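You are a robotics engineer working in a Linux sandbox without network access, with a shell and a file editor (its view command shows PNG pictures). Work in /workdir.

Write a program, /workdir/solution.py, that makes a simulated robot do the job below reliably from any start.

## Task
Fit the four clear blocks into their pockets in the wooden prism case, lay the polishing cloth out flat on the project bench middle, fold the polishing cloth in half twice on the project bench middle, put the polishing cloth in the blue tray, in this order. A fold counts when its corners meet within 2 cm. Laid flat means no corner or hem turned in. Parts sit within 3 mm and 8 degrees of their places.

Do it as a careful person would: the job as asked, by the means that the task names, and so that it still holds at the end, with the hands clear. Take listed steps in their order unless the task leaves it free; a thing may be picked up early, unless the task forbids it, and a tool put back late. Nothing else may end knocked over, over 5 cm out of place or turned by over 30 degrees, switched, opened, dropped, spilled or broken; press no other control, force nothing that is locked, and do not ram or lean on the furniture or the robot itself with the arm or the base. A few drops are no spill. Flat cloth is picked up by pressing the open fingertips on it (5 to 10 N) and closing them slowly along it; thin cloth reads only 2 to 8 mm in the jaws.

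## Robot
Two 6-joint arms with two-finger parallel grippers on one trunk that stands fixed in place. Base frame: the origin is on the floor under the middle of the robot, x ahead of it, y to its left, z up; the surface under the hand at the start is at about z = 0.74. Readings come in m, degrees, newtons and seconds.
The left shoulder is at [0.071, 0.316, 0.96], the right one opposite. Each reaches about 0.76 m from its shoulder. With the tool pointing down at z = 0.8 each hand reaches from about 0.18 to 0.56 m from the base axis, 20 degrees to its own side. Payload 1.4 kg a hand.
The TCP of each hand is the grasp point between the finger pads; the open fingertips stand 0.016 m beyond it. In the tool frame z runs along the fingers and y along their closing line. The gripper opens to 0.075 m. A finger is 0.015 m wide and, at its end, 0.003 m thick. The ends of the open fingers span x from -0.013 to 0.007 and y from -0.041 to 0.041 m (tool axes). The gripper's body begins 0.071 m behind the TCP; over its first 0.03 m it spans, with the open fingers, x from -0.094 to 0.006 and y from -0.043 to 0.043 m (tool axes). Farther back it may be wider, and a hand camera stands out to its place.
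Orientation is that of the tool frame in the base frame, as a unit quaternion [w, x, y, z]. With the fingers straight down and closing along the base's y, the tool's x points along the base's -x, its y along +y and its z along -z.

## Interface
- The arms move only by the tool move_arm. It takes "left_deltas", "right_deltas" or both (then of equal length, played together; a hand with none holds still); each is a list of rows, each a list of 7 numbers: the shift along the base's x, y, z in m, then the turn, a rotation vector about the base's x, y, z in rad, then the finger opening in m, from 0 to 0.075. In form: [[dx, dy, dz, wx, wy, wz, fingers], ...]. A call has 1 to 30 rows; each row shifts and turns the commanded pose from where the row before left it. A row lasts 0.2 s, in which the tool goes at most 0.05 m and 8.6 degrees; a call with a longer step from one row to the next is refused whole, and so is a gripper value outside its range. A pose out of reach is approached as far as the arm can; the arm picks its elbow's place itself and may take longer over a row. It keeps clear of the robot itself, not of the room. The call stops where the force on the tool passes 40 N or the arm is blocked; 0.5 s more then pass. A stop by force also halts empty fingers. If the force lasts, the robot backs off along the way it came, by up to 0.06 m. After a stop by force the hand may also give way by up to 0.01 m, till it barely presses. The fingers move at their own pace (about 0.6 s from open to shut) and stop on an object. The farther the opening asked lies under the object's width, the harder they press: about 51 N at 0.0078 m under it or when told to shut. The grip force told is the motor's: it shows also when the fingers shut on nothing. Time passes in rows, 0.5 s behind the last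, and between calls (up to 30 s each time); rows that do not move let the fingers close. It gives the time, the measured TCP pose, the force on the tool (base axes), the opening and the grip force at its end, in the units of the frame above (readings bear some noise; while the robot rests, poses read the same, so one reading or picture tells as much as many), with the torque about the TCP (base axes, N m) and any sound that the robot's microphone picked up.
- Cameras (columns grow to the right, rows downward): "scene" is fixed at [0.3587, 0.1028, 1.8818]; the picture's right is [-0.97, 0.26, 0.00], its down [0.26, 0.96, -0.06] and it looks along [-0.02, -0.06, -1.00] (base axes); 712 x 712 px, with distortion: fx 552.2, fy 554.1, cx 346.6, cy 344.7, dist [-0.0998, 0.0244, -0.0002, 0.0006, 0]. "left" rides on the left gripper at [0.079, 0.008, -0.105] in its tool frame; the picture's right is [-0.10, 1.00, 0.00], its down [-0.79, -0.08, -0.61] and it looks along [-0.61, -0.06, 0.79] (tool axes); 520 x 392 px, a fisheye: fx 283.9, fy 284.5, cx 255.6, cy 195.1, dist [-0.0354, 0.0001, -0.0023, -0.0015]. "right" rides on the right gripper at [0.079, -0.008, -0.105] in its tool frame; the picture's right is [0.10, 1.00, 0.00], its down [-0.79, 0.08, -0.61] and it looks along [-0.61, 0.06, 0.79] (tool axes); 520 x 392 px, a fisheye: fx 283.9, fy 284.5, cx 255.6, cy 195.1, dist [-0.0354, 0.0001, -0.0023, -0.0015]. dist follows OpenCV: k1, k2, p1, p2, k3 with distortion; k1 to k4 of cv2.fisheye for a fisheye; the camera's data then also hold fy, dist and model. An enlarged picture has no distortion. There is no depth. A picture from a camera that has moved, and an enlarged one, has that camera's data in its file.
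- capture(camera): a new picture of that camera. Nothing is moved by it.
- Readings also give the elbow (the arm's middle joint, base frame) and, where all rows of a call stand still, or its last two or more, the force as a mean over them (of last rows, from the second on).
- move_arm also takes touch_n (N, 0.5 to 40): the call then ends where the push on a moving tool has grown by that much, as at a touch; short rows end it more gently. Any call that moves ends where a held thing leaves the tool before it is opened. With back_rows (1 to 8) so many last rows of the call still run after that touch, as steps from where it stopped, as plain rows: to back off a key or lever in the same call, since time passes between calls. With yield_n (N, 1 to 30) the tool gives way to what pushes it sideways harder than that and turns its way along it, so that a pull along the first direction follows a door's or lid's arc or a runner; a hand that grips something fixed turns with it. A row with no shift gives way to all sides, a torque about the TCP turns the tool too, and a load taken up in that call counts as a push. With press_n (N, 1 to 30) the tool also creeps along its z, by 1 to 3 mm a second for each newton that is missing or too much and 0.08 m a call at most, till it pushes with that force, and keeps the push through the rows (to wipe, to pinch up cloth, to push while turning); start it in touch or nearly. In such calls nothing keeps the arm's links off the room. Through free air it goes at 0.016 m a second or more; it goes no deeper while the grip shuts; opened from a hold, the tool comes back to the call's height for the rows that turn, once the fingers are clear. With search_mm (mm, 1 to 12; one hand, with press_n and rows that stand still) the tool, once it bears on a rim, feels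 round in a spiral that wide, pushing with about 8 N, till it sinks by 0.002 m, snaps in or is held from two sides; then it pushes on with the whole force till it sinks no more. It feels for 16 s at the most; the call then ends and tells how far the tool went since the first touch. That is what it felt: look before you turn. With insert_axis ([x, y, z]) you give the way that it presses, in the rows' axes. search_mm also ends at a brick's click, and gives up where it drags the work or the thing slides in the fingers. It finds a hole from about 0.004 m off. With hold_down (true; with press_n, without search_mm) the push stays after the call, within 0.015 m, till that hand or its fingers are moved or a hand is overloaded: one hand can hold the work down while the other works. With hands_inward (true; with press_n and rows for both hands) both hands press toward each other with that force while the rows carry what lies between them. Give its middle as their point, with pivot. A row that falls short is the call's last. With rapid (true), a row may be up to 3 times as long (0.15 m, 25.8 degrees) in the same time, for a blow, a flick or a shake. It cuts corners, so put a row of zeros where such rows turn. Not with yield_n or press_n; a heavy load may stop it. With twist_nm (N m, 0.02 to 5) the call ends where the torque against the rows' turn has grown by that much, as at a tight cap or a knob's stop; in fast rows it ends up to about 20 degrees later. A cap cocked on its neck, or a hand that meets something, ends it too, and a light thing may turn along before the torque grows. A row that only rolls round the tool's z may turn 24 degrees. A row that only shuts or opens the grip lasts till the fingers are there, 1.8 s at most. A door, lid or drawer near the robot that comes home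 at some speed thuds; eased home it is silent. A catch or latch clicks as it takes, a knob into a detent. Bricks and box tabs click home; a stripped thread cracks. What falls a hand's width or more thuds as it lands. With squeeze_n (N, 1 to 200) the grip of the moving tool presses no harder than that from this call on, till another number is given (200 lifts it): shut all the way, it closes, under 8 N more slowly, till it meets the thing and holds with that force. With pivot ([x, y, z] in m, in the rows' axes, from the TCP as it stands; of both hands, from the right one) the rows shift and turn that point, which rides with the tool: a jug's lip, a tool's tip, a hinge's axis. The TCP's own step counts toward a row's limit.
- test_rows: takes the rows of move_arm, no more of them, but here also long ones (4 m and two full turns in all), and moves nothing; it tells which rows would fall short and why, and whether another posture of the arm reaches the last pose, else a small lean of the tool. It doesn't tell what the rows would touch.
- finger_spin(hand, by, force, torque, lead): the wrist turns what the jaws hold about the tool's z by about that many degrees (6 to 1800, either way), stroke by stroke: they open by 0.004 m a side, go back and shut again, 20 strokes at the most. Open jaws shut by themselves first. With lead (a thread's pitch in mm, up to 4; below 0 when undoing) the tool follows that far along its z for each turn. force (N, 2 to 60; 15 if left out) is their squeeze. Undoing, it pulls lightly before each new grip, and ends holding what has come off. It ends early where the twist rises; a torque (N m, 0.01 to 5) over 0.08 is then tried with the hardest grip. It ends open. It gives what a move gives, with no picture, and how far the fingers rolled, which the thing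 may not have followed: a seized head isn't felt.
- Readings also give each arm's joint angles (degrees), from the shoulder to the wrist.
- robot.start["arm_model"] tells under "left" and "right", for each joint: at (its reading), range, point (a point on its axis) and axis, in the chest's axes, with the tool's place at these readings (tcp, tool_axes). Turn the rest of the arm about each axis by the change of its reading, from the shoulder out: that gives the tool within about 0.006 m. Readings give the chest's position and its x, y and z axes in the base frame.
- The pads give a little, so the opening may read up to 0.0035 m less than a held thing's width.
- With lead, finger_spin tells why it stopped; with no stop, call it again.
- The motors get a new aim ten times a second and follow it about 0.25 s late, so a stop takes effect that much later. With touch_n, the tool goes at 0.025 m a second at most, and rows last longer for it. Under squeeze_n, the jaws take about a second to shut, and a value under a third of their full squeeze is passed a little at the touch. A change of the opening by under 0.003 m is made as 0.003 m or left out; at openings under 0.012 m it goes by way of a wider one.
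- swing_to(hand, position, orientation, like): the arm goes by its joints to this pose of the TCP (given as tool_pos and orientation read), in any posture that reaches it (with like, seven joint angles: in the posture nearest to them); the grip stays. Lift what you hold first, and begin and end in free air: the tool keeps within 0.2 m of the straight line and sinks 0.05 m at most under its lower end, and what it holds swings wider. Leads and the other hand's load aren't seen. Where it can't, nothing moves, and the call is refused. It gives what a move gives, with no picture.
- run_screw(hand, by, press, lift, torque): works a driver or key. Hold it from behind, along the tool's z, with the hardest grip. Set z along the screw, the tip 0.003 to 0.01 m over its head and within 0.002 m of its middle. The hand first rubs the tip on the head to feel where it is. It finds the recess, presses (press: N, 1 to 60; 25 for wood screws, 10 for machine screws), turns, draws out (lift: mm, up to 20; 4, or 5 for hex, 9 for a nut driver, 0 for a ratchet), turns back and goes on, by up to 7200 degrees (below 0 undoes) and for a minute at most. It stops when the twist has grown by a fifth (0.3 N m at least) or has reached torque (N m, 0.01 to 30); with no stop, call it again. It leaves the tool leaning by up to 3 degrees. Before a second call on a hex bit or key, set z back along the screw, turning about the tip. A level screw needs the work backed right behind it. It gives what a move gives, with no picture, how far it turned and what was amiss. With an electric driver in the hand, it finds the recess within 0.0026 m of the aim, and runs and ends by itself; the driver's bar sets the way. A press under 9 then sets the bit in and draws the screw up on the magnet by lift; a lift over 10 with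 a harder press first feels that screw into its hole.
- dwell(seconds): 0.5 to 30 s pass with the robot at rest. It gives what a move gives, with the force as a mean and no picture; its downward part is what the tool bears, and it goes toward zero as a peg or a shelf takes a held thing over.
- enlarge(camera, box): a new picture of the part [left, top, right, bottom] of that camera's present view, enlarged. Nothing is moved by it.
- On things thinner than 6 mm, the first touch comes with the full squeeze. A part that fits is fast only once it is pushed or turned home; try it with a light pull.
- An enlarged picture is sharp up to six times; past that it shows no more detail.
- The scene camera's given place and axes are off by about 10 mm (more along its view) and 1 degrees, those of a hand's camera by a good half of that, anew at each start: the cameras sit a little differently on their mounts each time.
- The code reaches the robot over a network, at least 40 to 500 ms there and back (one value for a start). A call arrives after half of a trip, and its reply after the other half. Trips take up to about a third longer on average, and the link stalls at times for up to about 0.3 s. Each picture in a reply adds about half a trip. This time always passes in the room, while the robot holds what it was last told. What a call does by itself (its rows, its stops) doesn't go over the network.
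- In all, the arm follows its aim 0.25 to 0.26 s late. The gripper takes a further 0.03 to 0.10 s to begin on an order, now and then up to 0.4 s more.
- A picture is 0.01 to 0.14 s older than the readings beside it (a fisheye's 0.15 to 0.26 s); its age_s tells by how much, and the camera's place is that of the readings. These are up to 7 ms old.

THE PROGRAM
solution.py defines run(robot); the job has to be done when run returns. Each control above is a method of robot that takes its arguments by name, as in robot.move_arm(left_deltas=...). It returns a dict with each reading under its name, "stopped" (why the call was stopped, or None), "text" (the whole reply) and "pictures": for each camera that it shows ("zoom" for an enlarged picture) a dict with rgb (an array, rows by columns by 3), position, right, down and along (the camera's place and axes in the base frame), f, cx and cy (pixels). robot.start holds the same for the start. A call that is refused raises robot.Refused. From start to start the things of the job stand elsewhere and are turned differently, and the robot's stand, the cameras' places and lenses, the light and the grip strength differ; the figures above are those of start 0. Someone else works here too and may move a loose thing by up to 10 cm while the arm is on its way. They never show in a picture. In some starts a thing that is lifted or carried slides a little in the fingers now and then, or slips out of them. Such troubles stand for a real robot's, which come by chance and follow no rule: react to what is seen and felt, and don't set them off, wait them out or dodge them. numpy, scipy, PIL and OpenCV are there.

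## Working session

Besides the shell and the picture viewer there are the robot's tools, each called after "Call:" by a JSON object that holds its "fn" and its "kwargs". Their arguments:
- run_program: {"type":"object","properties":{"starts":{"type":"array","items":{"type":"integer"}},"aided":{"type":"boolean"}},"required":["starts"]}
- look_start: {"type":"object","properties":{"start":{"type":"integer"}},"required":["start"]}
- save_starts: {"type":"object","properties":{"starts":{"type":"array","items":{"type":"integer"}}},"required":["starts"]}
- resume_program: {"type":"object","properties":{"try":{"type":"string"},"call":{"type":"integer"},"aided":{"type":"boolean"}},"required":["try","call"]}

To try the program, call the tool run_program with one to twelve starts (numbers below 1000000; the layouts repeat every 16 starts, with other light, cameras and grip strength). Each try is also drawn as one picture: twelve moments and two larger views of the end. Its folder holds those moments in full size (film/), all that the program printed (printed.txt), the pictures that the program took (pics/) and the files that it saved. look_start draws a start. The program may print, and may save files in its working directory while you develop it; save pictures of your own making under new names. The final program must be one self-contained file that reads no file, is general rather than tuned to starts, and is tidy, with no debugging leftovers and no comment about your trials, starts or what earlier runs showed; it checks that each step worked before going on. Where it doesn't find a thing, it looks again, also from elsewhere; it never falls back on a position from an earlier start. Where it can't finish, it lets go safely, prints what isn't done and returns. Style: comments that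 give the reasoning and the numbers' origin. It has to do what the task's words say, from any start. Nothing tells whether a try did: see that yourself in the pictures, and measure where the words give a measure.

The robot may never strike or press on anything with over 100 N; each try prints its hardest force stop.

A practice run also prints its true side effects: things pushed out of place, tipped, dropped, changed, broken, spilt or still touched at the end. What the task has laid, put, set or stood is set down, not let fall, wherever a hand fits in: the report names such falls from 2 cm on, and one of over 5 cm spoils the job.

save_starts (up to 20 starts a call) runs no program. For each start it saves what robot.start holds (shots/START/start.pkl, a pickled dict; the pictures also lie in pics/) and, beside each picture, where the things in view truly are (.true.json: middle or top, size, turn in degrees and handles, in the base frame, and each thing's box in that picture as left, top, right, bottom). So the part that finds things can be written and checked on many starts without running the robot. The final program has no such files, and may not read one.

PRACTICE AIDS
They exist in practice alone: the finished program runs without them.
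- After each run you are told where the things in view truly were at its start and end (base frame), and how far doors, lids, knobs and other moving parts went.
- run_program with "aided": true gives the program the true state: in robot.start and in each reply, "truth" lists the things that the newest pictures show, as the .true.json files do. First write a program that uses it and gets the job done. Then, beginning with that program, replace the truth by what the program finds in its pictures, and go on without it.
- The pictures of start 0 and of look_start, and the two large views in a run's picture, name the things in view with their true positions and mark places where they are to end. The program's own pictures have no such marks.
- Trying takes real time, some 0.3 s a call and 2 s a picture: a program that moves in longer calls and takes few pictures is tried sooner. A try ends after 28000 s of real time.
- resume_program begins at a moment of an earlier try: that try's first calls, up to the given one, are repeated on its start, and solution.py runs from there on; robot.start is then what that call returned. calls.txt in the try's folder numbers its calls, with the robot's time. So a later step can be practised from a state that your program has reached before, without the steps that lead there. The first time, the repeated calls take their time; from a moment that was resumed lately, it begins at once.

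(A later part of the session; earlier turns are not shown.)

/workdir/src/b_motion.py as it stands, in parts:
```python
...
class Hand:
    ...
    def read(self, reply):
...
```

```bash
cd /workdir; cat src/k_clothhands.py; cat src/j_cloth.py
```

```text
# ---------------------------------------------------------------------------
# Handling cloth. Moves are given for the fingertips; the hands lean as their reach demands.
# ---------------------------------------------------------------------------

FINGERTIP = vec(0.004, 0, TIP)
PINCH_SPAN = 0.04       # a narrower pinch often fails to raise a pleat in this cloth
PINCH_FORCE = 8.0

# Where the fingertips are to be. `roll` tips the wrist to the right of `facing`; `lean` is free if not given.
Goal = namedtuple("Goal", "tip facing roll lean", defaults=(0.0, None))


def fingertip(T):
    return apply(T, FINGERTIP)


def tip_pose(goal, facing, lean):
    R = turn(along(facing) * goal.roll) @ tool_axes(facing, lean)
    return pose(R, goal.tip - R @ FINGERTIP)


def goal_of(T):
    facing, roll = wrap(heading(T[:3, 1]) - math.pi / 2), math.asin(T[2, 1])
    return Goal(fingertip(T), facing, roll, math.atan2(T[:3, 2] @ along(facing), -T[2, 2] / math.cos(roll)))


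def stance_of(T):
    return vec(*goal_of(T)[1::2])


class ClothHands:
    def __init__(self, place):
        self.place, self.rig, self.room = place, place.rig, place.room
        self.facing_play = 30 * DEG     # how freely a hand may turn off the facing of its goal
        self.missed = []                # where pinches came up empty since the cloth was last laid

    def strain(self, hand, goal, stance, other=None):
        """How awkward a stance (facing, lean) is at a goal; from 50 on it can't be taken.
        `other` is the bulk of the other arm."""
        T = tip_pose(goal, *stance)
        q = hand.joints(T)
        margins = vec((spare(q) - 2 * DEG) / (12 * DEG), self_clearance(q) / 0.02,
                      (self.room.body_clearance(hand, T) - 0.005) / 0.02,
                      1 if other is None else (space_between(hand.bulk(T), other) - 0.015) / 0.04)
        leaning = (stance[1] - 10 * DEG) / (40 * DEG) if goal.lean is None else (stance[1] - goal.lean) / (8 * DEG)
        return ((wrap(stance[0] - goal.facing) / self.facing_play) ** 2 + leaning ** 2
                + 3 * (np.maximum(0, 1 - margins) ** 2).sum() + 50 * (margins.min() < 0))

    def best_stance(self, hand, goal, near=None, other=None):
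        """(strain, stance) at a goal; the search starts from the stance `near`."""
        def best_of(stances):
            return min((self.strain(hand, goal, stance, other), *stance) for stance in stances)

        best = best_of([(goal.facing, goal.lean or 0.0)] + ([] if near is None else [near]))
        if best[0] > 50 or near is None:
            best = min(best, best_of(itertools.product(goal.facing + vec(-50, -25, 0, 25, 50) * DEG, np.arange(-16, 90, 11) * DEG)))
        for step in vec(8, 4, 2) * DEG:
            while (nearby := best_of(best[1:] + step * np.array([[1, 0], [-1, 0], [0, 1], [0, -1]])))[0] < best[0]:
                best = nearby
        return best[0], vec(*best[1:])

    def poses_for(self, goals, near=None):
        """The summed strain and the tool poses for {hand: goal}, with the arms clear of each other."""
        stances, strains = {hand: near and stance_of(near[hand]) for hand in goals}, {}
        bulks = {}
        for hand in list(goals) * len(goals):
            other = next((bulk for owner, bulk in bulks.items() if owner is not hand), None)
            strains[hand], stances[hand] = self.best_stance(hand, goals[hand], stances[hand], other)
            bulks[hand] = hand.bulk(tip_pose(goals[hand], *stances[hand]))
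            if len(bulks) == 2 and space_between(*bulks.values()) > 0.055:
                break
        return sum(strains.values()), {hand: tip_pose(goals[hand], *stances[hand]) for hand in goals}

    def steady(self, stations):
        """A hand that changes its lean twists what it has pinched. Finds for each hand the way round and the one
        lean that suit all stations best; gives the strain, and the stations with that filled in."""
        options = {}
        for hand in stations[0]:
            rated = []
            for sense, lean in itertools.product((1, -1), np.arange(-20, 46, 5) * DEG):
                goals = [Goal(tip, facing + (sense < 0) * math.pi, roll * sense, lean) for tip, facing, roll, _ in (s[hand] for s in stations)]
                rated.append((sum(self.strain(hand, goal, goal[1::2]) for goal in goals) + (lean / (60 * DEG)) ** 2, goals))
            options[hand] = [(strain, goals, [hand.bulk(tip_pose(goal, *goal[1::2])) for goal in goals])
                             for strain, goals in sorted(rated, key=lambda option: option[0])[:12]]

        def together(pair):
            spaces = [space_between(*bulks) for bulks in zip(*(option[2] for option in pair))] if len(pair) == 2 else []
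            return sum(option[0] for option in pair) + sum(3 * max(0, 1 - (space - 0.015) / 0.04) ** 2 + 50 * (space < 0.015) for space in spaces)

        best = min(itertools.product(*options.values()), key=together)
        return together(best), [dict(zip(options, goals)) for goals in zip(*(option[1] for option in best))]

    def lead(self, *stations, speed=0.12):
        """Leads hands together through stations, each {hand: goal}. Says whether they got there."""
        hands = list(stations[0])
        poses, ways = {hand: hand.aim for hand in hands}, {hand: [] for hand in hands}
        last = np.array([np.hstack(goal_of(hand.aim)[:3]) for hand in hands])
        for station in stations:
            end = np.array([np.hstack(station[hand][:3]) for hand in hands])
            end[:, 3] = last[:, 3] + wrap(end[:, 3] - last[:, 3])
            pieces = int(max(np.linalg.norm((end - last)[:, :3], axis=1).max() / 0.06, np.abs(end - last)[:, 3].max() / (15 * DEG))) + 1
            for marks in np.linspace(last, end, pieces + 1)[1:]:
                strain, onward = self.poses_for({hand: Goal(mark[:3], *mark[3:], station[hand].lean) for hand, mark in zip(hands, marks)}, poses)
                if strain > 50:
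                    log('  strained', marks.ravel(), [stance_of(T) / DEG for T in onward.values()])
                rows = max(rows_needed(poses[hand], onward[hand], speed) for hand in hands)
                for hand in hands:
                    ways[hand] += line(poses[hand], onward[hand], rows=rows)
                poses = onward
            last = end
        return self.follow({hand: eased(hand.aim, way) for hand, way in ways.items()})

    def follow(self, ways):
        """Plays ways to their end. The robot stops when a pleat settles in the jaws just as when it slips out;
        the hands go on in both cases, and the next picture tells how the cloth lies."""
        for _ in range(4):
            stopped = self.rig.play(ways)
            if stopped:
                log('  STOP', stopped, [l for l in self.rig.robot.last['text'].split('\n') if 'row' in l], [hand.opening for hand in ways])
            if not stopped or "left the" not in stopped:
                break
            row = np.argmin(sum(np.array([np.linalg.norm(gap(hand.at, T)[:3]) for T in way]) for hand, way in ways.items()))
            ways = {hand: way[row:] for hand, way in ways.items()}
        return not stopped

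    def grip_for(self, hand, lie, point, facing):
        """(strain, pose) of the pinch nearest to a point of the outline that has both fingertips 8 mm inside it."""
        spots = at_height(box_points((-0.06, -0.06, 0), (0.06, 0.06, 0), (61, 61, 1))[:, :2] + point[:2], BENCH_Z)
        # Leaning as far as the bench allows, a hand reaches 0.63 m from its shoulder.
        costs = np.linalg.norm(spots[:, :2] - point[:2], axis=1) + 3 * np.maximum(0, np.linalg.norm((spots - hand.shoulder)[:, :2], axis=1) - 0.63)
        for place in self.missed:
            costs += np.maximum(0, 0.02 - np.linalg.norm(spots[:, :2] - place, axis=1)) * 2
        tip, stance = spots[np.argmin(costs + (lie.depth(spots) < 0.015))], None
        for _ in range(2):
            strain, stance = self.best_stance(hand, Goal(tip, facing), stance)
            across = along(stance[0] + math.pi / 2) * (PINCH_SPAN / 2 + 0.0015)
            tip = spots[np.argmin(costs + 20 * np.maximum(0, 0.008 - np.minimum(lie.depth(spots + across), lie.depth(spots - across))))]
        T = tip_pose(Goal(tip, facing), *stance)
        blocked = self.room.clearance(apply(raised(T, 0.004), finger_points(PINCH_SPAN)), bench=False) < 0.003
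        return strain + 50 * (blocked or lie.depth(tip[None])[0] < 0.004), T

    def holds(self, hand):
        """Shut on nothing the jaws read 0; one pleat of this cloth reads 1.6 mm."""
        return hand.opening > 0.0007

    def hover(self, poses, span=PINCH_SPAN):
        """Takes hands through free air to just over their pinches."""
        goals = {hand: goal_of(raised(T, 0.085))._replace(lean=None) for hand, T in poses.items()}
        over = self.poses_for(goals, poses)[1]
        if self.rig.play({hand: free_way(self.room, hand, hand.aim, T) for hand, T in over.items()}, dict.fromkeys(over, span)):
            log('  STOP hover', [l for l in self.rig.robot.last['text'].split('\n') if 'row' in l])  #dev
            for hand in [*over, *over]:     # the arms were in each other's way
                self.place.travel(hand, over[hand], span)

    def pinch(self, poses, force=PINCH_FORCE):
        """Presses the open fingertips on the cloth and shuts them slowly; says whether they all hold it."""
        rig, poses = self.rig, dict(poses)
        self.lead({hand: goal_of(raised(T, 0.035)) for hand, T in poses.items()}, {hand: goal_of(raised(T, 0.012)) for hand, T in poses.items()})
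        ways = {}
        for hand, T in poses.items():
            log('   miss', (gap(raised(T, 0.012), hand.at) * S6).round(1))
            poses[hand] = T = shifted(T, -np.clip(gap(hand.aim, hand.at)[:3], -0.004, 0.004) * vec(1, 1, 0))
            ways[hand] = line(hand.aim, T, rows=2) + line(T, hand.pressing(T, force), rows=3)
        if rig.play({hand: way + way[-1:] * 9 for hand, way in ways.items()}, {hand: hand.grip * np.r_[np.ones(6), np.linspace(1, 0, 8)] for hand in ways}):
            log('  STOP pinch', rig.robot.last['stopped'])
            rig.play({hand: way[-1:] * 4 for hand, way in ways.items()}, {hand: np.linspace(hand.opening, 0, 4) for hand in ways})
        for hand, T in poses.items():
            log('  ', rig.robot.n, hand.side, 'shut', (gap(T, hand.at) * S6).round(1), 'F', hand.force, hand.opening, rig.robot.last[hand.side + '_grasp_force'], (stance_of(T) / DEG).round())
        self.follow({hand: line(hand.aim, T, rows=2) + [raised(T, 0.012)] for hand, T in poses.items()})
        log('   up', [hand.opening for hand in poses])
        return all(map(self.holds, poses))

    def shut_anew(self, hand, shift):
        """Sometimes a flat piece of the cloth stands between the jaws like a strut, and what lies under it is
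        not held. Opened a little and shut again, `shift` farther along the pleat, the jaws work it down."""
        start = hand.aim
        T = shifted(start, along(goal_of(start).facing) * shift + (BENCH_Z + 0.003 - fingertip(start)[2]) * EZ)
        way = line(start, T, rows=2) + [hand.pressing(T, 3)] * 9
        self.rig.play({hand: way}, {hand: np.r_[0, 0, 0, [0.018] * 3, 0.012, 0.006, 0, 0, 0]})
        self.follow({hand: line(hand.aim, T, rows=2) + [start]})
        log('   anew', hand.side, hand.opening)  #dev

    def undo_pinch(self, outward, span=PINCH_SPAN):
        """Sets pinched cloth down and opens the jaws while they press on it, which pulls the pleat flat.
        Each hand gives way in its direction `outward`, so that its inner finger stays where it is."""
        if any(fingertip(hand.aim)[2] > BENCH_Z + 0.03 for hand in outward):
            return self.let_go(*outward)
        ways, jaws = {}, np.r_[0, 0, 0, np.linspace(0.014, span + 0.004, 5), [span + 0.004] * 5]
        for hand, direction in outward.items():
            T = raised(hand.aim, BENCH_Z - fingertip(hand.aim)[2])
            across = T[:3, 1] * (T[:3, 1] @ direction)
            steps = [shifted(T, across * opening / 2) for opening in jaws[2:9]]
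            ways[hand] = [T, hand.pressing(T, PINCH_FORCE / 2)] + [hand.pressing(step, PINCH_FORCE) for step in steps]
            ways[hand] += [steps[-1]] + line(steps[-1], raised(steps[-1], 0.04), rows=3)
        if self.rig.play(ways, {hand: jaws for hand in ways}):
            log('  STOP undo', self.rig.robot.last['stopped'])
            self.let_go(*outward, span=span)

    def stretch(self, span):
        """Moves the hands apart till the cloth between them is taut, which shows as their lag behind their
        aims (about 2 N at 6 mm each). Gives the distance of the fingertips with that pull eased."""
        left, right = self.rig.hands
        apart = unit(fingertip(left.aim) - fingertip(right.aim))
        while True:
            distance = (fingertip(left.at) - fingertip(right.at)) @ apart
            lag = (fingertip(left.aim) - fingertip(right.aim)) @ apart - distance
            if lag > 0.012 or distance > 1.4 * SIDE or not (self.holds(left) and self.holds(right)):
                return distance - 0.25 * lag
            step = 0.009 + max(0, span - distance) / 2
            if not self.lead({hand: goal_of(shifted(hand.aim, apart * hand.sign * step)) for hand in (left, right)}, speed=0.08):
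                return distance

    def let_go(self, *hands, span=PINCH_SPAN):
        """Opens the jaws and draws the fingers out along themselves."""
        self.rig.play({hand: [hand.aim] * 4 for hand in hands}, {hand: np.linspace(0.014, span, 4) for hand in hands})
        self.lead({hand: goal_of(shifted(hand.aim, 0.02 * EZ - 0.04 * hand.aim[:3, 2])) for hand in hands})

    def stroke(self, hand, T, outward, strokes, force):
        """Presses the fingertips on cloth at T and works the jaws while one finger stays where it is and the
        other moves `outward`. `strokes` lists the openings gone through, in steps of about 6 mm."""
        side = np.sign(T[:3, 1] @ outward)
        self.hover({hand: T}, strokes[0])
        self.lead({hand: goal_of(raised(T, 0.035))}, {hand: goal_of(raised(T, 0.016))})
        goal, steps, jaws = goal_of(T), [], []
        for start, end in zip(strokes, strokes[1:]):
            # Tipped by 0.8 degrees, the wrist puts most of its push on the finger that stays.
            goal = goal._replace(roll=side * np.sign(end - start) * 0.8 * DEG)
            openings = np.linspace(start, end, round(abs(end - start) / 0.006) + 1)
            steps += [tip_pose(goal._replace(tip=goal.tip + side * T[:3, 1] * abs(opening - start) / 2), goal.facing, goal.lean)
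                      for opening in [*openings, end]]
            goal, jaws = goal._replace(tip=fingertip(steps[-1])), [*jaws, *openings, end]
        pressed = [hand.pressing(step, force) for step in steps]
        way = line(hand.aim, steps[0], rows=2) + line(steps[0], pressed[0], rows=2) + pressed + line(steps[-1], raised(steps[-1], 0.04), rows=4)
        self.rig.play({hand: way}, {hand: np.r_[jaws[:1] * 4, jaws, jaws[-1:] * 4]})

    def across(self, tips, direction):
        """The strain and the hand and its pose for the first of these places, with the jaws closing in this direction."""
        self.facing_play = 8 * DEG
        strain, stations = min((self.steady([{hand: Goal(tip, heading(direction) + math.pi / 2)} for tip in tips])
                                for hand in self.rig.hands), key=lambda option: option[0])
        return strain, *self.poses_for(stations[0])[1].popitem()

    def shove(self, grips, middle, to, turned):
        """Slides and turns folded cloth under the open fingertips; its plies hold to each other better than
        to the bench. `grips` gives each hand its goal on the cloth, whose `middle` is to go `to`."""
        self.facing_play = 5 * DEG
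        reach = max(np.linalg.norm(goal.tip - middle) for goal in grips.values())
        count = int(max(abs(turned) / (4.5 * DEG), (np.linalg.norm(to - middle) + abs(turned) * reach) / 0.014)) + 1
        steps = []
        for share in np.arange(count + 1) / count:
            carried = pose(turn(EZ * turned * share), middle + (to - middle) * share + 0.004 * EZ)
            goals = {hand: Goal(apply(carried, goal.tip - middle), goal.facing + turned * share) for hand, goal in grips.items()}
            steps.append(self.poses_for(goals, steps[-1] if steps else None)[1])
        self.hover(steps[0], OPEN)
        self.lead({hand: goal_of(raised(T, 0.014)) for hand, T in steps[0].items()})
        ways = {}
        for hand in grips:
            pressed = [hand.pressing(step[hand], 7) for step in steps]
            ways[hand] = (line(hand.aim, steps[0][hand], rows=2) + line(steps[0][hand], pressed[0], rows=3) + pressed[1:] + pressed[-1:]
                          + line(steps[-1][hand], raised(steps[-1][hand], 0.04), rows=4))
        self.follow(ways)
        log(' shove', [hand.side for hand in grips], turned / DEG)


# ---------------------------------------------------------------------------
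# Seeing the cloth
# ---------------------------------------------------------------------------

SIDE = 0.35

Tip = namedtuple("Tip", "place inward clean")      # clean: from 0 to 1, how like a corner of the cloth it is


def redness(rgb):
    return np.log((rgb[..., 0] + 8) / (rgb[..., 1] + 8))


def line_through(points):
    """The line that fits the points: their middle, its direction from first to last, and how far they stray."""
    middle = points.mean(0)
    _, spreads, axes = np.linalg.svd(points - middle, full_matrices=False)
    return middle, axes[0] * np.sign(axes[0] @ (points[-1] - points[0])), spreads[1] / math.sqrt(len(points))


class Lie:
    """How the cloth lies, by its outline seen from above."""

    def __init__(self, view, low, high, bare=0.05):
        """`bare` is the redness of the bench."""
        self.bounds, self.bare = (low, high), bare
        self.plan, mask = self.cloth_in(view)
        plan = self.plan
        self.cloth_at_first = mask
        core = blobs_in(ndimage.binary_opening(mask, iterations=5), 0.003, plan.step)
        if not core:
            raise Trouble("the cloth can't be seen")
        self.mask = ndimage.binary_fill_holes(ndimage.binary_dilation(core[0], iterations=15, mask=ndimage.binary_opening(mask)))
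        contour = max(cv2.findContours(self.mask.astype(np.uint8), cv2.RETR_EXTERNAL, cv2.CHAIN_APPROX_NONE)[0], key=len)
        if cv2.contourArea(contour, oriented=True) < 0:
            contour = np.ascontiguousarray(contour[::-1])
        self.rim = plan.place(contour[:, 0])        # anticlockwise
        self.vertices = plan.place(cv2.approxPolyDP(contour, 5, True)[:, 0])
        self.share = self.mask.sum() * plan.step ** 2 / SIDE ** 2
        self.middle = plan.xy[self.mask].mean(0)
        self.depths = cv2.distanceTransform(self.mask.astype(np.uint8), cv2.DIST_L2, 5) * plan.step

    def cloth_in(self, view):
        plan = Plan(view, *self.bounds, 0.001, BENCH_Z + 0.002)
        return plan, plan.seen & (redness(cv2.GaussianBlur(plan.rgb, (0, 0), 0.8)) > self.bare + CLOTH_RED)

    def strayed(self, view):
        """The area of cloth that a later view shows outside this outline; parts of it may be hidden."""
        outside = self.cloth_in(view)[1] & ~ndimage.binary_dilation(self.cloth_at_first, iterations=3)
        return ndimage.binary_opening(outside).sum() * self.plan.step ** 2

    def depth(self, points):
        """How far points lie inside the outline; 0 outside."""
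        return sample(self.depths, (np.asarray(points)[..., :2] - self.plan.low) / self.plan.step)

    def rim_from(self, point):
        return np.roll(self.rim, -np.linalg.norm(self.rim - point, axis=1).argmin(), 0)

    def tips(self):
        """The pointed places of the outline. At a corner of the cloth two straight hems meet squarely."""
        tips = []
        for point in self.vertices:
            rim = self.rim_from(point)
            (a, onward, stray_a), (b, back, stray_b) = line_through(rim[6:55]), line_through(rim[-6:-55:-1])
            angle = (heading(back) - heading(onward)) % (2 * math.pi)
            if 0 < angle < 145 * DEG:
                meeting = a + onward * cross2(b - a, back) / cross2(onward, back)
                blunt = np.linalg.norm(rim - meeting, axis=1).min()
                clean = math.exp(-((angle - 90 * DEG) / (22 * DEG)) ** 2 - ((stray_a + stray_b) / 0.005) ** 2 - (blunt / 0.011) ** 2)
                tips.append(Tip(meeting if blunt < 0.005 else point, unit(onward + back), clean))
        return tips

    def bulge(self, a, b):
        """How far the shorter stretch of the outline between two of its points strays from a straight line."""
        rim = self.rim_from(a)
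        end = np.linalg.norm(rim - b, axis=1).argmin()
        return min(np.abs(cross2(part - a, unit(b - a))).max() for part in (rim[:end + 1], rim[end:]))

    def quadrangle(self):
        """The four corners (anticlockwise) at which lines along the outline's sides meet, and how far
        that figure and the outline are apart at the worst place."""
        corners = cv2.boxPoints(cv2.minAreaRect(self.rim.astype(np.float32))).astype(float)
        corners = corners[::int(np.sign(cross2(corners[1] - corners[0], corners[2] - corners[1])))]
        for _ in range(3):
            lines = []
            for a, b in zip(corners, np.roll(corners, -1, 0)):
                nearest = cdist(np.linspace(a, b, 41)[4:-4], self.rim).argmin(1)
                lines.append(line_through(self.rim[nearest])[:2])
            corners = np.array([p + u * cross2(q - p, v) / (cross2(u, v) + 1e-9) for (p, u), (q, v) in zip(lines[-1:] + lines, lines)])
        return corners, self.shortfall(corners)

    def full_square(self):
        """The corners (anticlockwise) of the cloth's full square, laid along as much of the outline as can be."""
        def misfit(placing):
            beyond = np.abs((self.rim[::4] - placing[:2]) @ turn(EZ * placing[2])[:2, :2]).max(1) - SIDE / 2
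            return (np.minimum(np.abs(beyond), 0.008) + np.maximum(beyond, 0) / 2).mean()

        placings = []
        for yaw in np.arange(0, 90, 1.5) * DEG:
            axes = turn(EZ * yaw)[:2, :2]
            flush = np.array([(self.rim @ axes).min(0) + SIDE / 2 + 0.002, (self.rim @ axes).max(0) - SIDE / 2 - 0.002])
            placings += [np.r_[axes @ middle, yaw] for middle in itertools.product(*flush.T)]
        first = min(placings, key=misfit)
        best = minimize(misfit, first, method="Nelder-Mead", options={"initial_simplex": first + np.r_[np.zeros((1, 3)), np.diag([0.003, 0.003, 0.02])]}).x
        return np.array([best[:2] + along(best[2] + angle * DEG)[:2] * SIDE / math.sqrt(2) for angle in (45, 135, 225, 315)])

    def shortfall(self, corners):
        """How far a figure with these corners and the outline are apart at the worst place."""
        apart = cdist(np.linspace(corners, np.roll(corners, -1, 0), 100).reshape(-1, 2), self.rim)
        return max(apart.min(0).max(), apart.min(1).max())


def side_lengths(corners):
    return np.linalg.norm(np.roll(corners, -1, 0) - corners, axis=1)


def halving_line(corners, direction):
    """The middles of the two opposite sides whose connection runs most nearly in this direction."""
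    middles = at_height((corners + np.roll(corners, -1, 0)) / 2, BENCH_Z)
    first = max(range(4), key=lambda i: unit(middles[i - 2] - middles[i]) @ along(direction))
    return middles[first], middles[first - 2]
```

```bash
cd /workdir; cat > src/names.py <<'EOF'
# crude undefined-name check
import sys, ast, builtins, symtable
src=open(sys.argv[1]).read()
top=symtable.symtable(src,'x','exec')
G={s.get_name() for s in top.get_symbols() if s.is_assigned() or s.is_imported() or s.is_namespace()}|set(dir(builtins))
used=set()
def walk(t):
    for s in t.get_symbols():
        if s.is_referenced() and (s.is_global() or t is top):
            used.add(s.get_name())
            if s.get_name() not in G: print('undefined',s.get_name(),'in',t.get_name(),t.get_lineno())
    for c in t.get_children(): walk(c)
walk(top)
print('unused globals',sorted(n for n in G-set(dir(builtins))-used))
tree=ast.parse(src)
defs={n.name for n in ast.walk(tree) if isinstance(n,ast.FunctionDef)}
stores={n.attr for n in ast.walk(tree) if isinstance(n,ast.Attribute) and isinstance(n.ctx,ast.Store)}
loads={n.attr for n in ast.walk(tree) if isinstance(n,ast.Attribute) and isinstance(n.ctx,ast.Load)}
names={n.id for n in ast.walk(tree) if isinstance(n,ast.Name)}
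print('methods never used',sorted(d for d in defs if d not in loads and d not in names and not d.startswith('__')))
print('attrs stored never read',sorted(stores-loads))
selfloads={n.attr for n in ast.walk(tree) if isinstance(n,ast.Attribute) and isinstance(n.ctx,ast.Load) and (isinstance(n.value,ast.Name) and n.value.id in('self','rig','hand','place','room','lie','job') or isinstance(n.value,ast.Attribute) and n.value.attr in('rig','place','room'))}
print('attrs read never defined',sorted(selfloads-stores-defs))
EOF
python3 src/names.py solution.py; cat src/b_motion.py
```

```text
unused globals ['quick', 'run', 'szoom', 'top_of']
methods never used ['on_level', 'quick', 'szoom']
attrs stored never read []
attrs read never defined ['FLOOR', 'FOAM', 'FRAME', 'POCKETS']


# ---------------------------------------------------------------------------
# Moving the arms
# ---------------------------------------------------------------------------

class Trouble(Exception):
    """A step that cannot be finished."""


# Where the camera sits on the left tool, from the robot's description.
CAMERA_AXES = np.array([[-0.0975, 0.9952, 0.0], [-0.7869, -0.0771, -0.6122], [-0.6093, -0.0597, 0.7907]])
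CAMERA_MOUNT = pose(Rotation.from_matrix(CAMERA_AXES.T).as_matrix(), (0.0793, 0.0077, -0.1046))
# Measured on this kind of arm, joint by joint: friction leaves the motor this far short of its
# command, and the gears' play leaves the link this far short of the motor.
STICKING = vec(0.22, 0.8, 0.48, 0.35, 0.34, 0.35) * DEG
GEAR_PLAY = vec(0.145, 0.055, 0.0, 0.0, 0.07, 0.03) * DEG
LAG = STICKING + GEAR_PLAY
STIFFNESS = vec(80, 80, 80, 10, 10, 10)     # N m for each rad that a joint is held off its command


class Hand:
    """One arm. `at` is where its tool truly is, `aim` where it was last sent. Each joint's command
    runs ahead of the aim by `lead`, in the way that the joint moves, to make up for its lag."""

    def __init__(self, side, reply):
        self.side = side
        self.sign = 1 if side == "left" else -1
        self.shoulder = JOINT_POINTS[0] * vec(1, self.sign, 1)
        self.mount = CAMERA_MOUNT if side == "left" else MIRROR @ CAMERA_MOUNT @ np.diag([-1.0, 1, 1, 1])
        self.drawn_mount = self.mount
        self.lens = View(reply["pictures"][side])
        self.base = np.eye(4)       # how the arm as a whole is out of place, and each joint's zero
        self.offsets = np.zeros(6)
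        self.gear_side = np.zeros(6)
        self.lead = np.zeros(6)
        self.motors = None
        self.grip = OPEN
        self.read(reply)
        self.command = self.aim = self.reading
        self.given_mount = inverse(self.reading) @ self.lens.given

    def read(self, reply):
        w, x, y, z = reply[self.side + "_orientation"]
        self.reading = pose(Rotation.from_quat([x, y, z, w]).as_matrix(), reply[self.side + "_tool_pos"])
        self.opening = reply[self.side + "_opening"]
        self.force = np.array(reply.get(self.side + "_mean force", reply[self.side + "_force"]), float)
        motors = joints_for(self.side, self.reading)
        if self.motors is not None:
            self.gear_side = np.clip(self.gear_side + (motors - self.motors) / (0.13 * DEG), -1, 1)
        self.motors = motors

    @property
    def links(self):
        """The joint angles, but for the offsets that calibration finds."""
        return self.motors - GEAR_PLAY * self.gear_side

    @property
    def at(self):
        return self.pose_at(self.links)

    def pose_at(self, q):
        return self.base @ forward(self.side, q + self.offsets)

    def joints(self, T):
        return joints_for(self.side, inverse(self.base) @ T) - self.offsets

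    def own_view(self, picture):
        """A picture just taken by this hand's camera, with the fingers and their rail masked."""
        view = View(picture)
        view.T, view.links = self.at @ self.mount, self.links
        view.blind = np.zeros(view.rgb.shape[:2], np.uint8)
        rail = np.array([[x, y, -0.056] for x in (0.006, -0.03) for y in np.linspace(-0.065, 0.065, 7)])
        for part in fingers_at(self.opening) + [np.r_[rail, rail - 0.05 * EZ]]:
            padded = (part[:, None] + 0.0012 * np.r_[np.eye(3), -np.eye(3)]).reshape(-1, 3)
            pixels = np.clip(view.project(apply(self.at, padded)), -2e4, 2e4)
            cv2.fillConvexPoly(view.blind, cv2.convexHull(np.round(pixels).astype(np.int32)), 1)
        view.blind[ndimage.binary_dilation(view.rgb.max(2) == 0, iterations=3)] = 1      # the lens's black corners
        return view

    def reaches(self, *poses, margin=2 * DEG):
        return all(spare(q) >= margin and self_clearance(q) > 0 for q in map(self.joints, poses))

    def bulk(self, T):
        """The hand and forearm at T, as the middles and radii of balls that cover them."""
        frames = link_frames(self.joints(T))
        elbow, wrist, palm = (apply(frames[i], JOINT_POINTS[i + 1]) * vec(1, self.sign, 1) for i in (1, 2, 3))
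        return (np.r_[apply(T, HAND_OUTLINE), np.linspace(elbow, wrist, 6), [palm]],
                np.r_[np.full(len(HAND_OUTLINE), 0.008), np.full(7, 0.05)])

    def pressing(self, T, newtons):
        """The aim at which fingertips that rest on the bench at T press straight down, without sliding."""
        q = self.joints(T)
        heights = vec(*(apply(self.pose_at(q + 1e-4 * e), TIP * EZ)[2] for e in np.eye(6)))
        return self.pose_at(q - newtons * (heights - apply(T, TIP * EZ)[2]) / 1e-4 / STIFFNESS)

    def next_command(self, T):
        """Takes T as the new aim. A joint's lead changes sides within about 0.15 degrees of travel."""
        q = self.joints(T)
        travel = q - self.joints(self.aim)
        limit = np.maximum(LAG, np.abs(self.lead) - np.abs(travel) / 4)
        self.lead = np.clip(self.lead + travel * LAG / (0.075 * DEG), -limit, limit)
        self.aim = T
        return forward(self.side, np.clip(q + self.lead, JOINT_LOW, JOINT_HIGH))


def space_between(first, second):
    return (cdist(first[0], second[0]) - first[1][:, None] - second[1]).min()


def between(A, B, share):
    return nudged(A, gap(A, B) * share)


def rows_needed(A, B, speed):
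    """Rows last 0.2 s and may hold 0.05 m and 8.6 degrees; some of that is left for the lead."""
    step = gap(A, B)
    return max(1, math.ceil(max(np.linalg.norm(step[:3]) / min(0.2 * speed, 0.04),
                                np.linalg.norm(step[3:]) / (7 * DEG)) - 1e-6))


def line(A, B, speed=0.2, rows=None):
    rows = rows or rows_needed(A, B, speed)
    return [between(A, B, (i + 1) / rows) for i in range(rows)]


def sweep(hand, A, B, speed=0.2):
    """A way from A to B that turns the wrist as the joints allow. The TCP swings round the shoulder;
    where that leaves the reach it follows the joints' own arc, but never goes lower."""
    qa, qb = hand.joints(A), hand.joints(B)
    shoulder = hand.shoulder * vec(1, 1, 0)
    a, b = (vec(np.linalg.norm(p[:2]), heading(p), p[2]) for p in (A[:3, 3] - shoulder, B[:3, 3] - shoulder))
    rows = rows_needed(A, B, speed)
    while True:
        shares = np.arange(1, rows + 1)[:, None] / rows
        arc = [hand.pose_at(q) for q in qa + (qb - qa) * shares]
        way = [pose(T[:3, :3], shoulder + along(azimuth) * radius + EZ * z)
               for T, (radius, azimuth, z) in zip(arc, a + (b - a) * shares)]
        if min(spare(hand.joints(T)) for T in way) < min(DEG, spare(qa), spare(qb)) - 1e-6:
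            way = [raised(T, max(0, S[2, 3] - T[2, 3])) for T, S in zip(arc, way)]
        if all(rows_needed(P, Q, speed) == 1 for P, Q in zip([A] + way, way)) or rows > 150:
            return way
        rows += 1 + rows // 8


def eased(start, way):
    """The way with its last row drawn out over three, so that the arm does not swing past."""
    before = way[-2] if len(way) > 1 else start
    return way[:-1] + [between(before, way[-1], share) for share in (0.62, 0.9, 1.0)]


class Rig:
    """The robot, moved and seen in true base coordinates as far as they are known."""

    def __init__(self, robot):
        self.robot = robot
        self.left, self.right = Hand("left", robot.start), Hand("right", robot.start)
        self.hands = (self.left, self.right)
        self.scene = View(robot.start["pictures"]["scene"])

    def note(self, reply):
        for hand in self.hands:
            hand.read(reply)
        return reply

    def play(self, ways, grips=None, **options):
        """Moves hands through lists of true poses, one a row. `grips` gives a hand one opening,
        or one for each row. Returns why the move was stopped, or None."""
        count = max(len(way) for way in ways.values())
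        grips = {hand: np.clip(np.broadcast_to((grips or {}).get(hand, hand.grip), count), 0, OPEN) for hand in ways}
        done = 0
        while done < count:
            deltas, passed = {hand.side + "_deltas": [] for hand in ways}, {hand: [] for hand in ways}
            for i in range(done, done + math.ceil((count - done) / math.ceil((count - done) / 30))):
                for hand, way in ways.items():
                    step = gap(hand.command, hand.next_command(way[min(i, len(way) - 1)]))
                    step /= max(1, np.linalg.norm(step[:3]) / 0.0495, np.linalg.norm(step[3:]) / (8.5 * DEG))
                    hand.command, hand.grip = nudged(hand.command, step), float(grips[hand][i])
                    deltas[hand.side + "_deltas"].append([float(v) for v in step] + [hand.grip])
                    passed[hand].append((hand.command, hand.aim, hand.lead, hand.grip))
                done = i + 1
            reply = self.note(self.robot.move_arm(**deltas, **options))
            short = re.search(r"(left|right) hand out of reach.*?row (\d+)", reply["text"])
            if reply["stopped"] or short:
                for hand in ways:
                    if short:       # the row that fell short was the call's last
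                        hand.command, hand.aim, hand.lead, hand.grip = passed[hand][int(short[2]) - 1]
                    if not short or short[1] == hand.side:
                        hand.command, hand.aim, hand.lead = hand.reading, hand.at, np.zeros(6)
                return reply["stopped"] or "out of reach"
        return None

    def move(self, hand, *poses, speed=0.2, grip=None, **options):
        """Straight moves through the poses."""
        way = []
        for T in poses:
            way += line(way[-1] if way else hand.aim, T, speed)
        return self.play({hand: eased(hand.aim, way)}, None if grip is None else {hand: grip}, **options)

    def home_in(self, hand, *poses, speed=0.06):
        """Moves through poses that lie along one way. While the joints keep their directions they keep
        their errors too, so what is missed at each pose is allowed for at the next. Gives that miss."""
        miss = np.zeros(3)
        for T in poses:
            if self.move(hand, shifted(T, -miss), speed=speed):
                break
            miss = np.clip(gap(hand.aim, hand.at)[:3], -0.004, 0.004)
        return miss

    def set_grip(self, hand, opening, rows=1, **options):
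        return self.play({hand: [hand.aim] * rows}, {hand: np.linspace(hand.grip, opening, rows + 1)[1:]}, **options)

    def look(self, hand=None, points=None):
        """A new picture by a hand's camera, or by the scene camera; enlarged round any points given."""
        if hand is None:
            view = View(self.picture("scene", self.scene, self.scene.T, points))
            view.T = self.scene.T
            return view
        # A soft arm swings on after a move, and a picture is older than its readings. So the arm rests
        # first, and again if the camera's place in the picture's data shows that it was still moving.
        for seconds in (1.0, 1.5, 2.0):
            self.note(self.robot.dwell(seconds=seconds))
            view = hand.own_view(self.picture(hand.side, hand.lens, hand.at @ hand.mount, points))
            crept = np.linalg.norm((view.given - hand.reading @ hand.given_mount)[:3, 3])
            log('   crept', round(crept * 1e3, 1)) if crept > 0.0004 else None  #dev
            if crept < 0.0006:
                break
        return view

    def picture(self, camera, lens, place, points):
        if points is None:
            return self.robot.capture(camera=camera)["pictures"][camera]
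        pixels = lens.pixels_of(apply(inverse(place), points))
        low, high = pixels.min(0), pixels.max(0)
        half = np.clip((high - low).max() / 2, lens.size[0] / 14, lens.size[1] / 2 - 1)     # sharp up to six times
        middle = np.clip((low + high) / 2, half, lens.size - 1 - half)
        box = [int(round(v)) for v in np.r_[middle - half, middle + half]]
        return self.robot.enlarge(camera=camera, box=box)["pictures"]["zoom"]
```

Call:
{"fn": "run_program", "kwargs": {"starts": [0,9,4,6,11,13], "aided": true}}

```text
start 0: the program ran to its end; ended at 1469 s after 709 calls; force stops 0; side effects: pc board tipped; pc board on the floor; pc half on the floor; cloth tray was pushed out of place; picture: runs/060_start0/film.png
truly, at the start (base frame, m): wooden prism case middle [0.608, 0.378, 0.75], turned 172.0 degrees; triangular prism middle [0.346, 0.395, 0.765], turned -70.0 degrees; half-round block middle [0.266, 0.523, 0.754], turned -86.0 degrees; oblong block middle [0.436, 0.367, 0.765], turned -126.0 degrees; round block middle [0.458, 0.475, 0.759], turned -96.0 degrees; polishing cloth middle [0.446, 0.063, 0.764], its own corners [[0.435, 0.18, 0.741], [0.477, 0.101, 0.741], [0.435, -0.082, 0.741], [0.411, 0.116, 0.776]], 17% lying open; cloth tray top [0.451, -0.242, 0.744], turned -96.0 degrees; prism board middle [0.369, 0.438, 0.746], turned -90.0 degrees; blue tray middle [0.451, -0.242, 0.752], turned -96.0 degrees
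truly, at the end (base frame, m): wooden prism case middle [0.408, 0.378, 0.75], turned -179.0 degrees; triangular prism middle [0.457, 0.353, 0.761], turned -58.0 degrees; oblong block middle [0.412, 0.401, 0.772], turned -176.0 degrees; round block middle [0.364, 0.411, 0.761], turned -89.0 degrees; polishing cloth middle [0.464, 0.019, 0.747], its own corners [[0.573, 0.049, 0.742], [0.582, 0.041, 0.741], [0.545, 0.047, 0.741], [0.534, 0.113, 0.742]], 28% lying open; project bench middle top [0.49, 0.108, 0.74], turned -90.0 degrees; cloth tray top [0.454, -0.327, 0.744], turned -97.0 degrees; blue tray middle [0.454, -0.327, 0.752], turned -97.0 degrees

start 9: the program ran to its end; ended at 1325 s after 581 calls; force stops 0; side effects: none; picture: runs/060_start9/film.png
truly, at the start (base frame, m): wooden prism case middle [0.45, 0.683, 0.75], turned -87.0 degrees; triangular prism middle [0.246, 0.545, 0.765], turned -70.0 degrees; half-round block middle [0.211, 0.679, 0.765], turned -20.0 degrees; oblong block middle [0.307, 0.543, 0.765], turned -98.0 degrees; round block middle [0.287, 0.654, 0.765], turned 90.0 degrees; polishing cloth middle [0.346, 0.213, 0.764], its own corners [[0.335, 0.33, 0.741], [0.377, 0.251, 0.741], [0.335, 0.068, 0.741], [0.311, 0.266, 0.776]], 17% lying open; project bench middle top [0.39, 0.258, 0.74], turned -90.0 degrees; cloth tray top [0.309, -0.127, 0.744], turned -91.0 degrees; prism board middle [0.269, 0.588, 0.746], turned -90.0 degrees; blue tray middle [0.309, -0.127, 0.752], turned -91.0 degrees
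truly, at the end (base frame, m): wooden prism case middle [0.45, 0.682, 0.75], turned -87.0 degrees; triangular prism middle [0.484, 0.726, 0.761], turned -86.0 degrees; half-round block middle [0.49, 0.642, 0.761], turned -86.0 degrees; oblong block middle [0.411, 0.722, 0.761], turned -86.0 degrees; round block middle [0.419, 0.638, 0.761], turned 71.0 degrees; polishing cloth middle [0.312, -0.12, 0.747], its own corners [[0.401, -0.038, 0.745], [0.395, -0.034, 0.747], [0.39, -0.034, 0.751], [0.401, -0.041, 0.745]], 25% lying open; project bench middle top [0.39, 0.258, 0.74], turned -90.0 degrees; cloth tray top [0.309, -0.125, 0.744], turned -90.0 degrees; prism board middle [0.269, 0.588, 0.746], turned -90.0 degrees

start 4: the program ran to its end; ended at 997 s after 470 calls; force stops 0; side effects: none; picture: runs/060_start4/film.png
truly, at the start (base frame, m): wooden prism case middle [0.574, 0.419, 0.75], turned -19.0 degrees; triangular prism middle [0.32, 0.508, 0.765], turned -160.0 degrees; half-round block middle [0.412, 0.485, 0.765], turned 93.0 degrees; oblong block middle [0.408, 0.405, 0.765], turned -91.0 degrees; round block middle [0.407, 0.585, 0.76], turned 27.0 degrees; polishing cloth middle [0.446, 0.113, 0.764], its own corners [[0.435, 0.23, 0.741], [0.477, 0.151, 0.741], [0.435, -0.032, 0.741], [0.411, 0.166, 0.776]], 17% lying open; cloth tray top [0.437, -0.179, 0.744], turned -104.0 degrees; prism board middle [0.353, 0.484, 0.746], turned -92.0 degrees; blue tray middle [0.437, -0.179, 0.752], turned -104.0 degrees
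truly, at the end (base frame, m): wooden prism case middle [0.576, 0.42, 0.75], turned -19.0 degrees; triangular prism middle [0.552, 0.455, 0.761], turned -139.0 degrees; half-round block middle [0.629, 0.442, 0.761], turned -20.0 degrees; oblong block middle [0.525, 0.399, 0.761], turned 161.0 degrees; round block middle [0.604, 0.374, 0.761], turned -6.0 degrees; polishing cloth middle [0.436, -0.17, 0.747], its own corners [[0.538, -0.105, 0.747], [0.541, -0.125, 0.75], [0.535, -0.102, 0.745], [0.533, -0.102, 0.746]], 27% lying open; project bench middle top [0.49, 0.158, 0.74], turned -90.0 degrees; cloth tray top [0.438, -0.174, 0.744], turned -104.0 degrees; prism board middle [0.353, 0.484, 0.746], turned -92.0 degrees

start 6: the program ran to its end; ended at 1521 s after 758 calls; force stops 0; side effects: none; picture: runs/060_start6/film.png
truly, at the start (base frame, m): wooden prism case middle [0.467, 0.598, 0.75], turned -123.0 degrees; triangular prism middle [0.224, 0.535, 0.765], turned -74.0 degrees; half-round block middle [0.212, 0.602, 0.765], turned -23.0 degrees; oblong block middle [0.284, 0.528, 0.765], turned -102.0 degrees; round block middle [0.288, 0.618, 0.765], turned -94.0 degrees; polishing cloth middle [0.346, 0.213, 0.764], its own corners [[0.335, 0.33, 0.741], [0.377, 0.251, 0.741], [0.335, 0.068, 0.741], [0.311, 0.266, 0.776]], 17% lying open; cloth tray top [0.317, -0.072, 0.744], turned -96.0 degrees; prism board middle [0.25, 0.575, 0.746], turned -94.0 degrees; blue tray middle [0.317, -0.072, 0.752], turned -96.0 degrees
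truly, at the end (base frame, m): wooden prism case middle [0.479, 0.602, 0.75], turned -122.0 degrees; triangular prism middle [0.533, 0.618, 0.761], turned -122.0 degrees; half-round block middle [0.489, 0.546, 0.761], turned -122.0 degrees; oblong block middle [0.472, 0.657, 0.761], turned -122.0 degrees; round block middle [0.428, 0.585, 0.761], turned -99.0 degrees; polishing cloth middle [0.311, -0.07, 0.747], its own corners [[0.414, -0.002, 0.745], [0.401, -0.011, 0.755], [0.403, 0.004, 0.747], [0.402, 0.006, 0.747]], 26% lying open; project bench middle top [0.39, 0.258, 0.74], turned -90.0 degrees; cloth tray top [0.316, -0.073, 0.744], turned -96.0 degrees; prism board middle [0.25, 0.575, 0.746], turned -94.0 degrees

start 11: the program ran to its end; ended at 993 s after 477 calls; force stops 0; side effects: none; picture: runs/060_start11/film.png
truly, at the start (base frame, m): wooden prism case middle [0.553, 0.467, 0.75], turned -103.0 degrees; triangular prism middle [0.34, 0.388, 0.765], turned -71.0 degrees; half-round block middle [0.334, 0.493, 0.765], turned -107.0 degrees; oblong block middle [0.401, 0.385, 0.765], turned -99.0 degrees; round block middle [0.396, 0.511, 0.765], turned -177.0 degrees; polishing cloth middle [0.446, 0.063, 0.764], its own corners [[0.435, 0.18, 0.741], [0.477, 0.101, 0.741], [0.435, -0.082, 0.741], [0.411, 0.116, 0.776]], 17% lying open; project bench middle top [0.49, 0.108, 0.74], turned -90.0 degrees; cloth tray top [0.407, -0.223, 0.744], turned -93.0 degrees; prism board middle [0.364, 0.43, 0.746], turned -91.0 degrees; blue tray middle [0.407, -0.223, 0.752], turned -93.0 degrees
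truly, at the end (base frame, m): wooden prism case middle [0.553, 0.467, 0.75], turned -102.0 degrees; triangular prism middle [0.599, 0.5, 0.761], turned -101.0 degrees; half-round block middle [0.582, 0.419, 0.761], turned -100.0 degrees; oblong block middle [0.527, 0.515, 0.761], turned -101.0 degrees; round block middle [0.511, 0.433, 0.761], turned 168.0 degrees; polishing cloth middle [0.398, -0.228, 0.749], its own corners [[0.472, -0.133, 0.746], [0.498, -0.175, 0.749], [0.47, -0.122, 0.745], [0.469, -0.138, 0.746]], 27% lying open; project bench middle top [0.49, 0.108, 0.74], turned -90.0 degrees; cloth tray top [0.402, -0.219, 0.744], turned -91.0 degrees; prism board middle [0.364, 0.43, 0.746], turned -91.0 degrees

start 13: the program ran to its end; ended at 1244 s after 572 calls; force stops 0; side effects: cloth tray was pushed out of place; picture: runs/060_start13/film.png
truly, at the start (base frame, m): wooden prism case middle [0.499, 0.6, 0.75], turned 177.0 degrees; triangular prism middle [0.264, 0.546, 0.765], turned -115.0 degrees; half-round block middle [0.314, 0.644, 0.758], turned 6.0 degrees; oblong block middle [0.372, 0.458, 0.765], turned 179.0 degrees; round block middle [0.236, 0.639, 0.759], turned -176.0 degrees; polishing cloth middle [0.396, 0.166, 0.765], its own corners [[0.385, 0.28, 0.741], [0.427, 0.201, 0.741], [0.373, 0.042, 0.754], [0.36, 0.216, 0.774]], 16% lying open; project bench middle top [0.44, 0.208, 0.74], turned -90.0 degrees; cloth tray top [0.382, -0.097, 0.744], turned -100.0 degrees; blue tray middle [0.382, -0.097, 0.752], turned -100.0 degrees; prism board middle [0.319, 0.538, 0.746], turned -90.0 degrees
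truly, at the end (base frame, m): wooden prism case middle [0.505, 0.602, 0.75], turned 177.0 degrees; triangular prism middle [0.544, 0.562, 0.761], turned 177.0 degrees; half-round block middle [0.461, 0.565, 0.761], turned 179.0 degrees; oblong block middle [0.549, 0.636, 0.761], turned 177.0 degrees; round block middle [0.464, 0.638, 0.761], turned 153.0 degrees; polishing cloth middle [0.466, 0.152, 0.742], its own corners [[0.626, 0.296, 0.741], [0.617, -0.043, 0.743], [0.267, 0.004, 0.745], [0.332, 0.348, 0.743]], 95% lying open; project bench middle top [0.44, 0.208, 0.74], turned -90.0 degrees; cloth tray top [0.382, -0.229, 0.744], turned -99.0 degrees; prism board middle [0.319, 0.538, 0.746], turned -90.0 degrees; blue tray middle [0.382, -0.229, 0.752], turned -99.0 degrees
```

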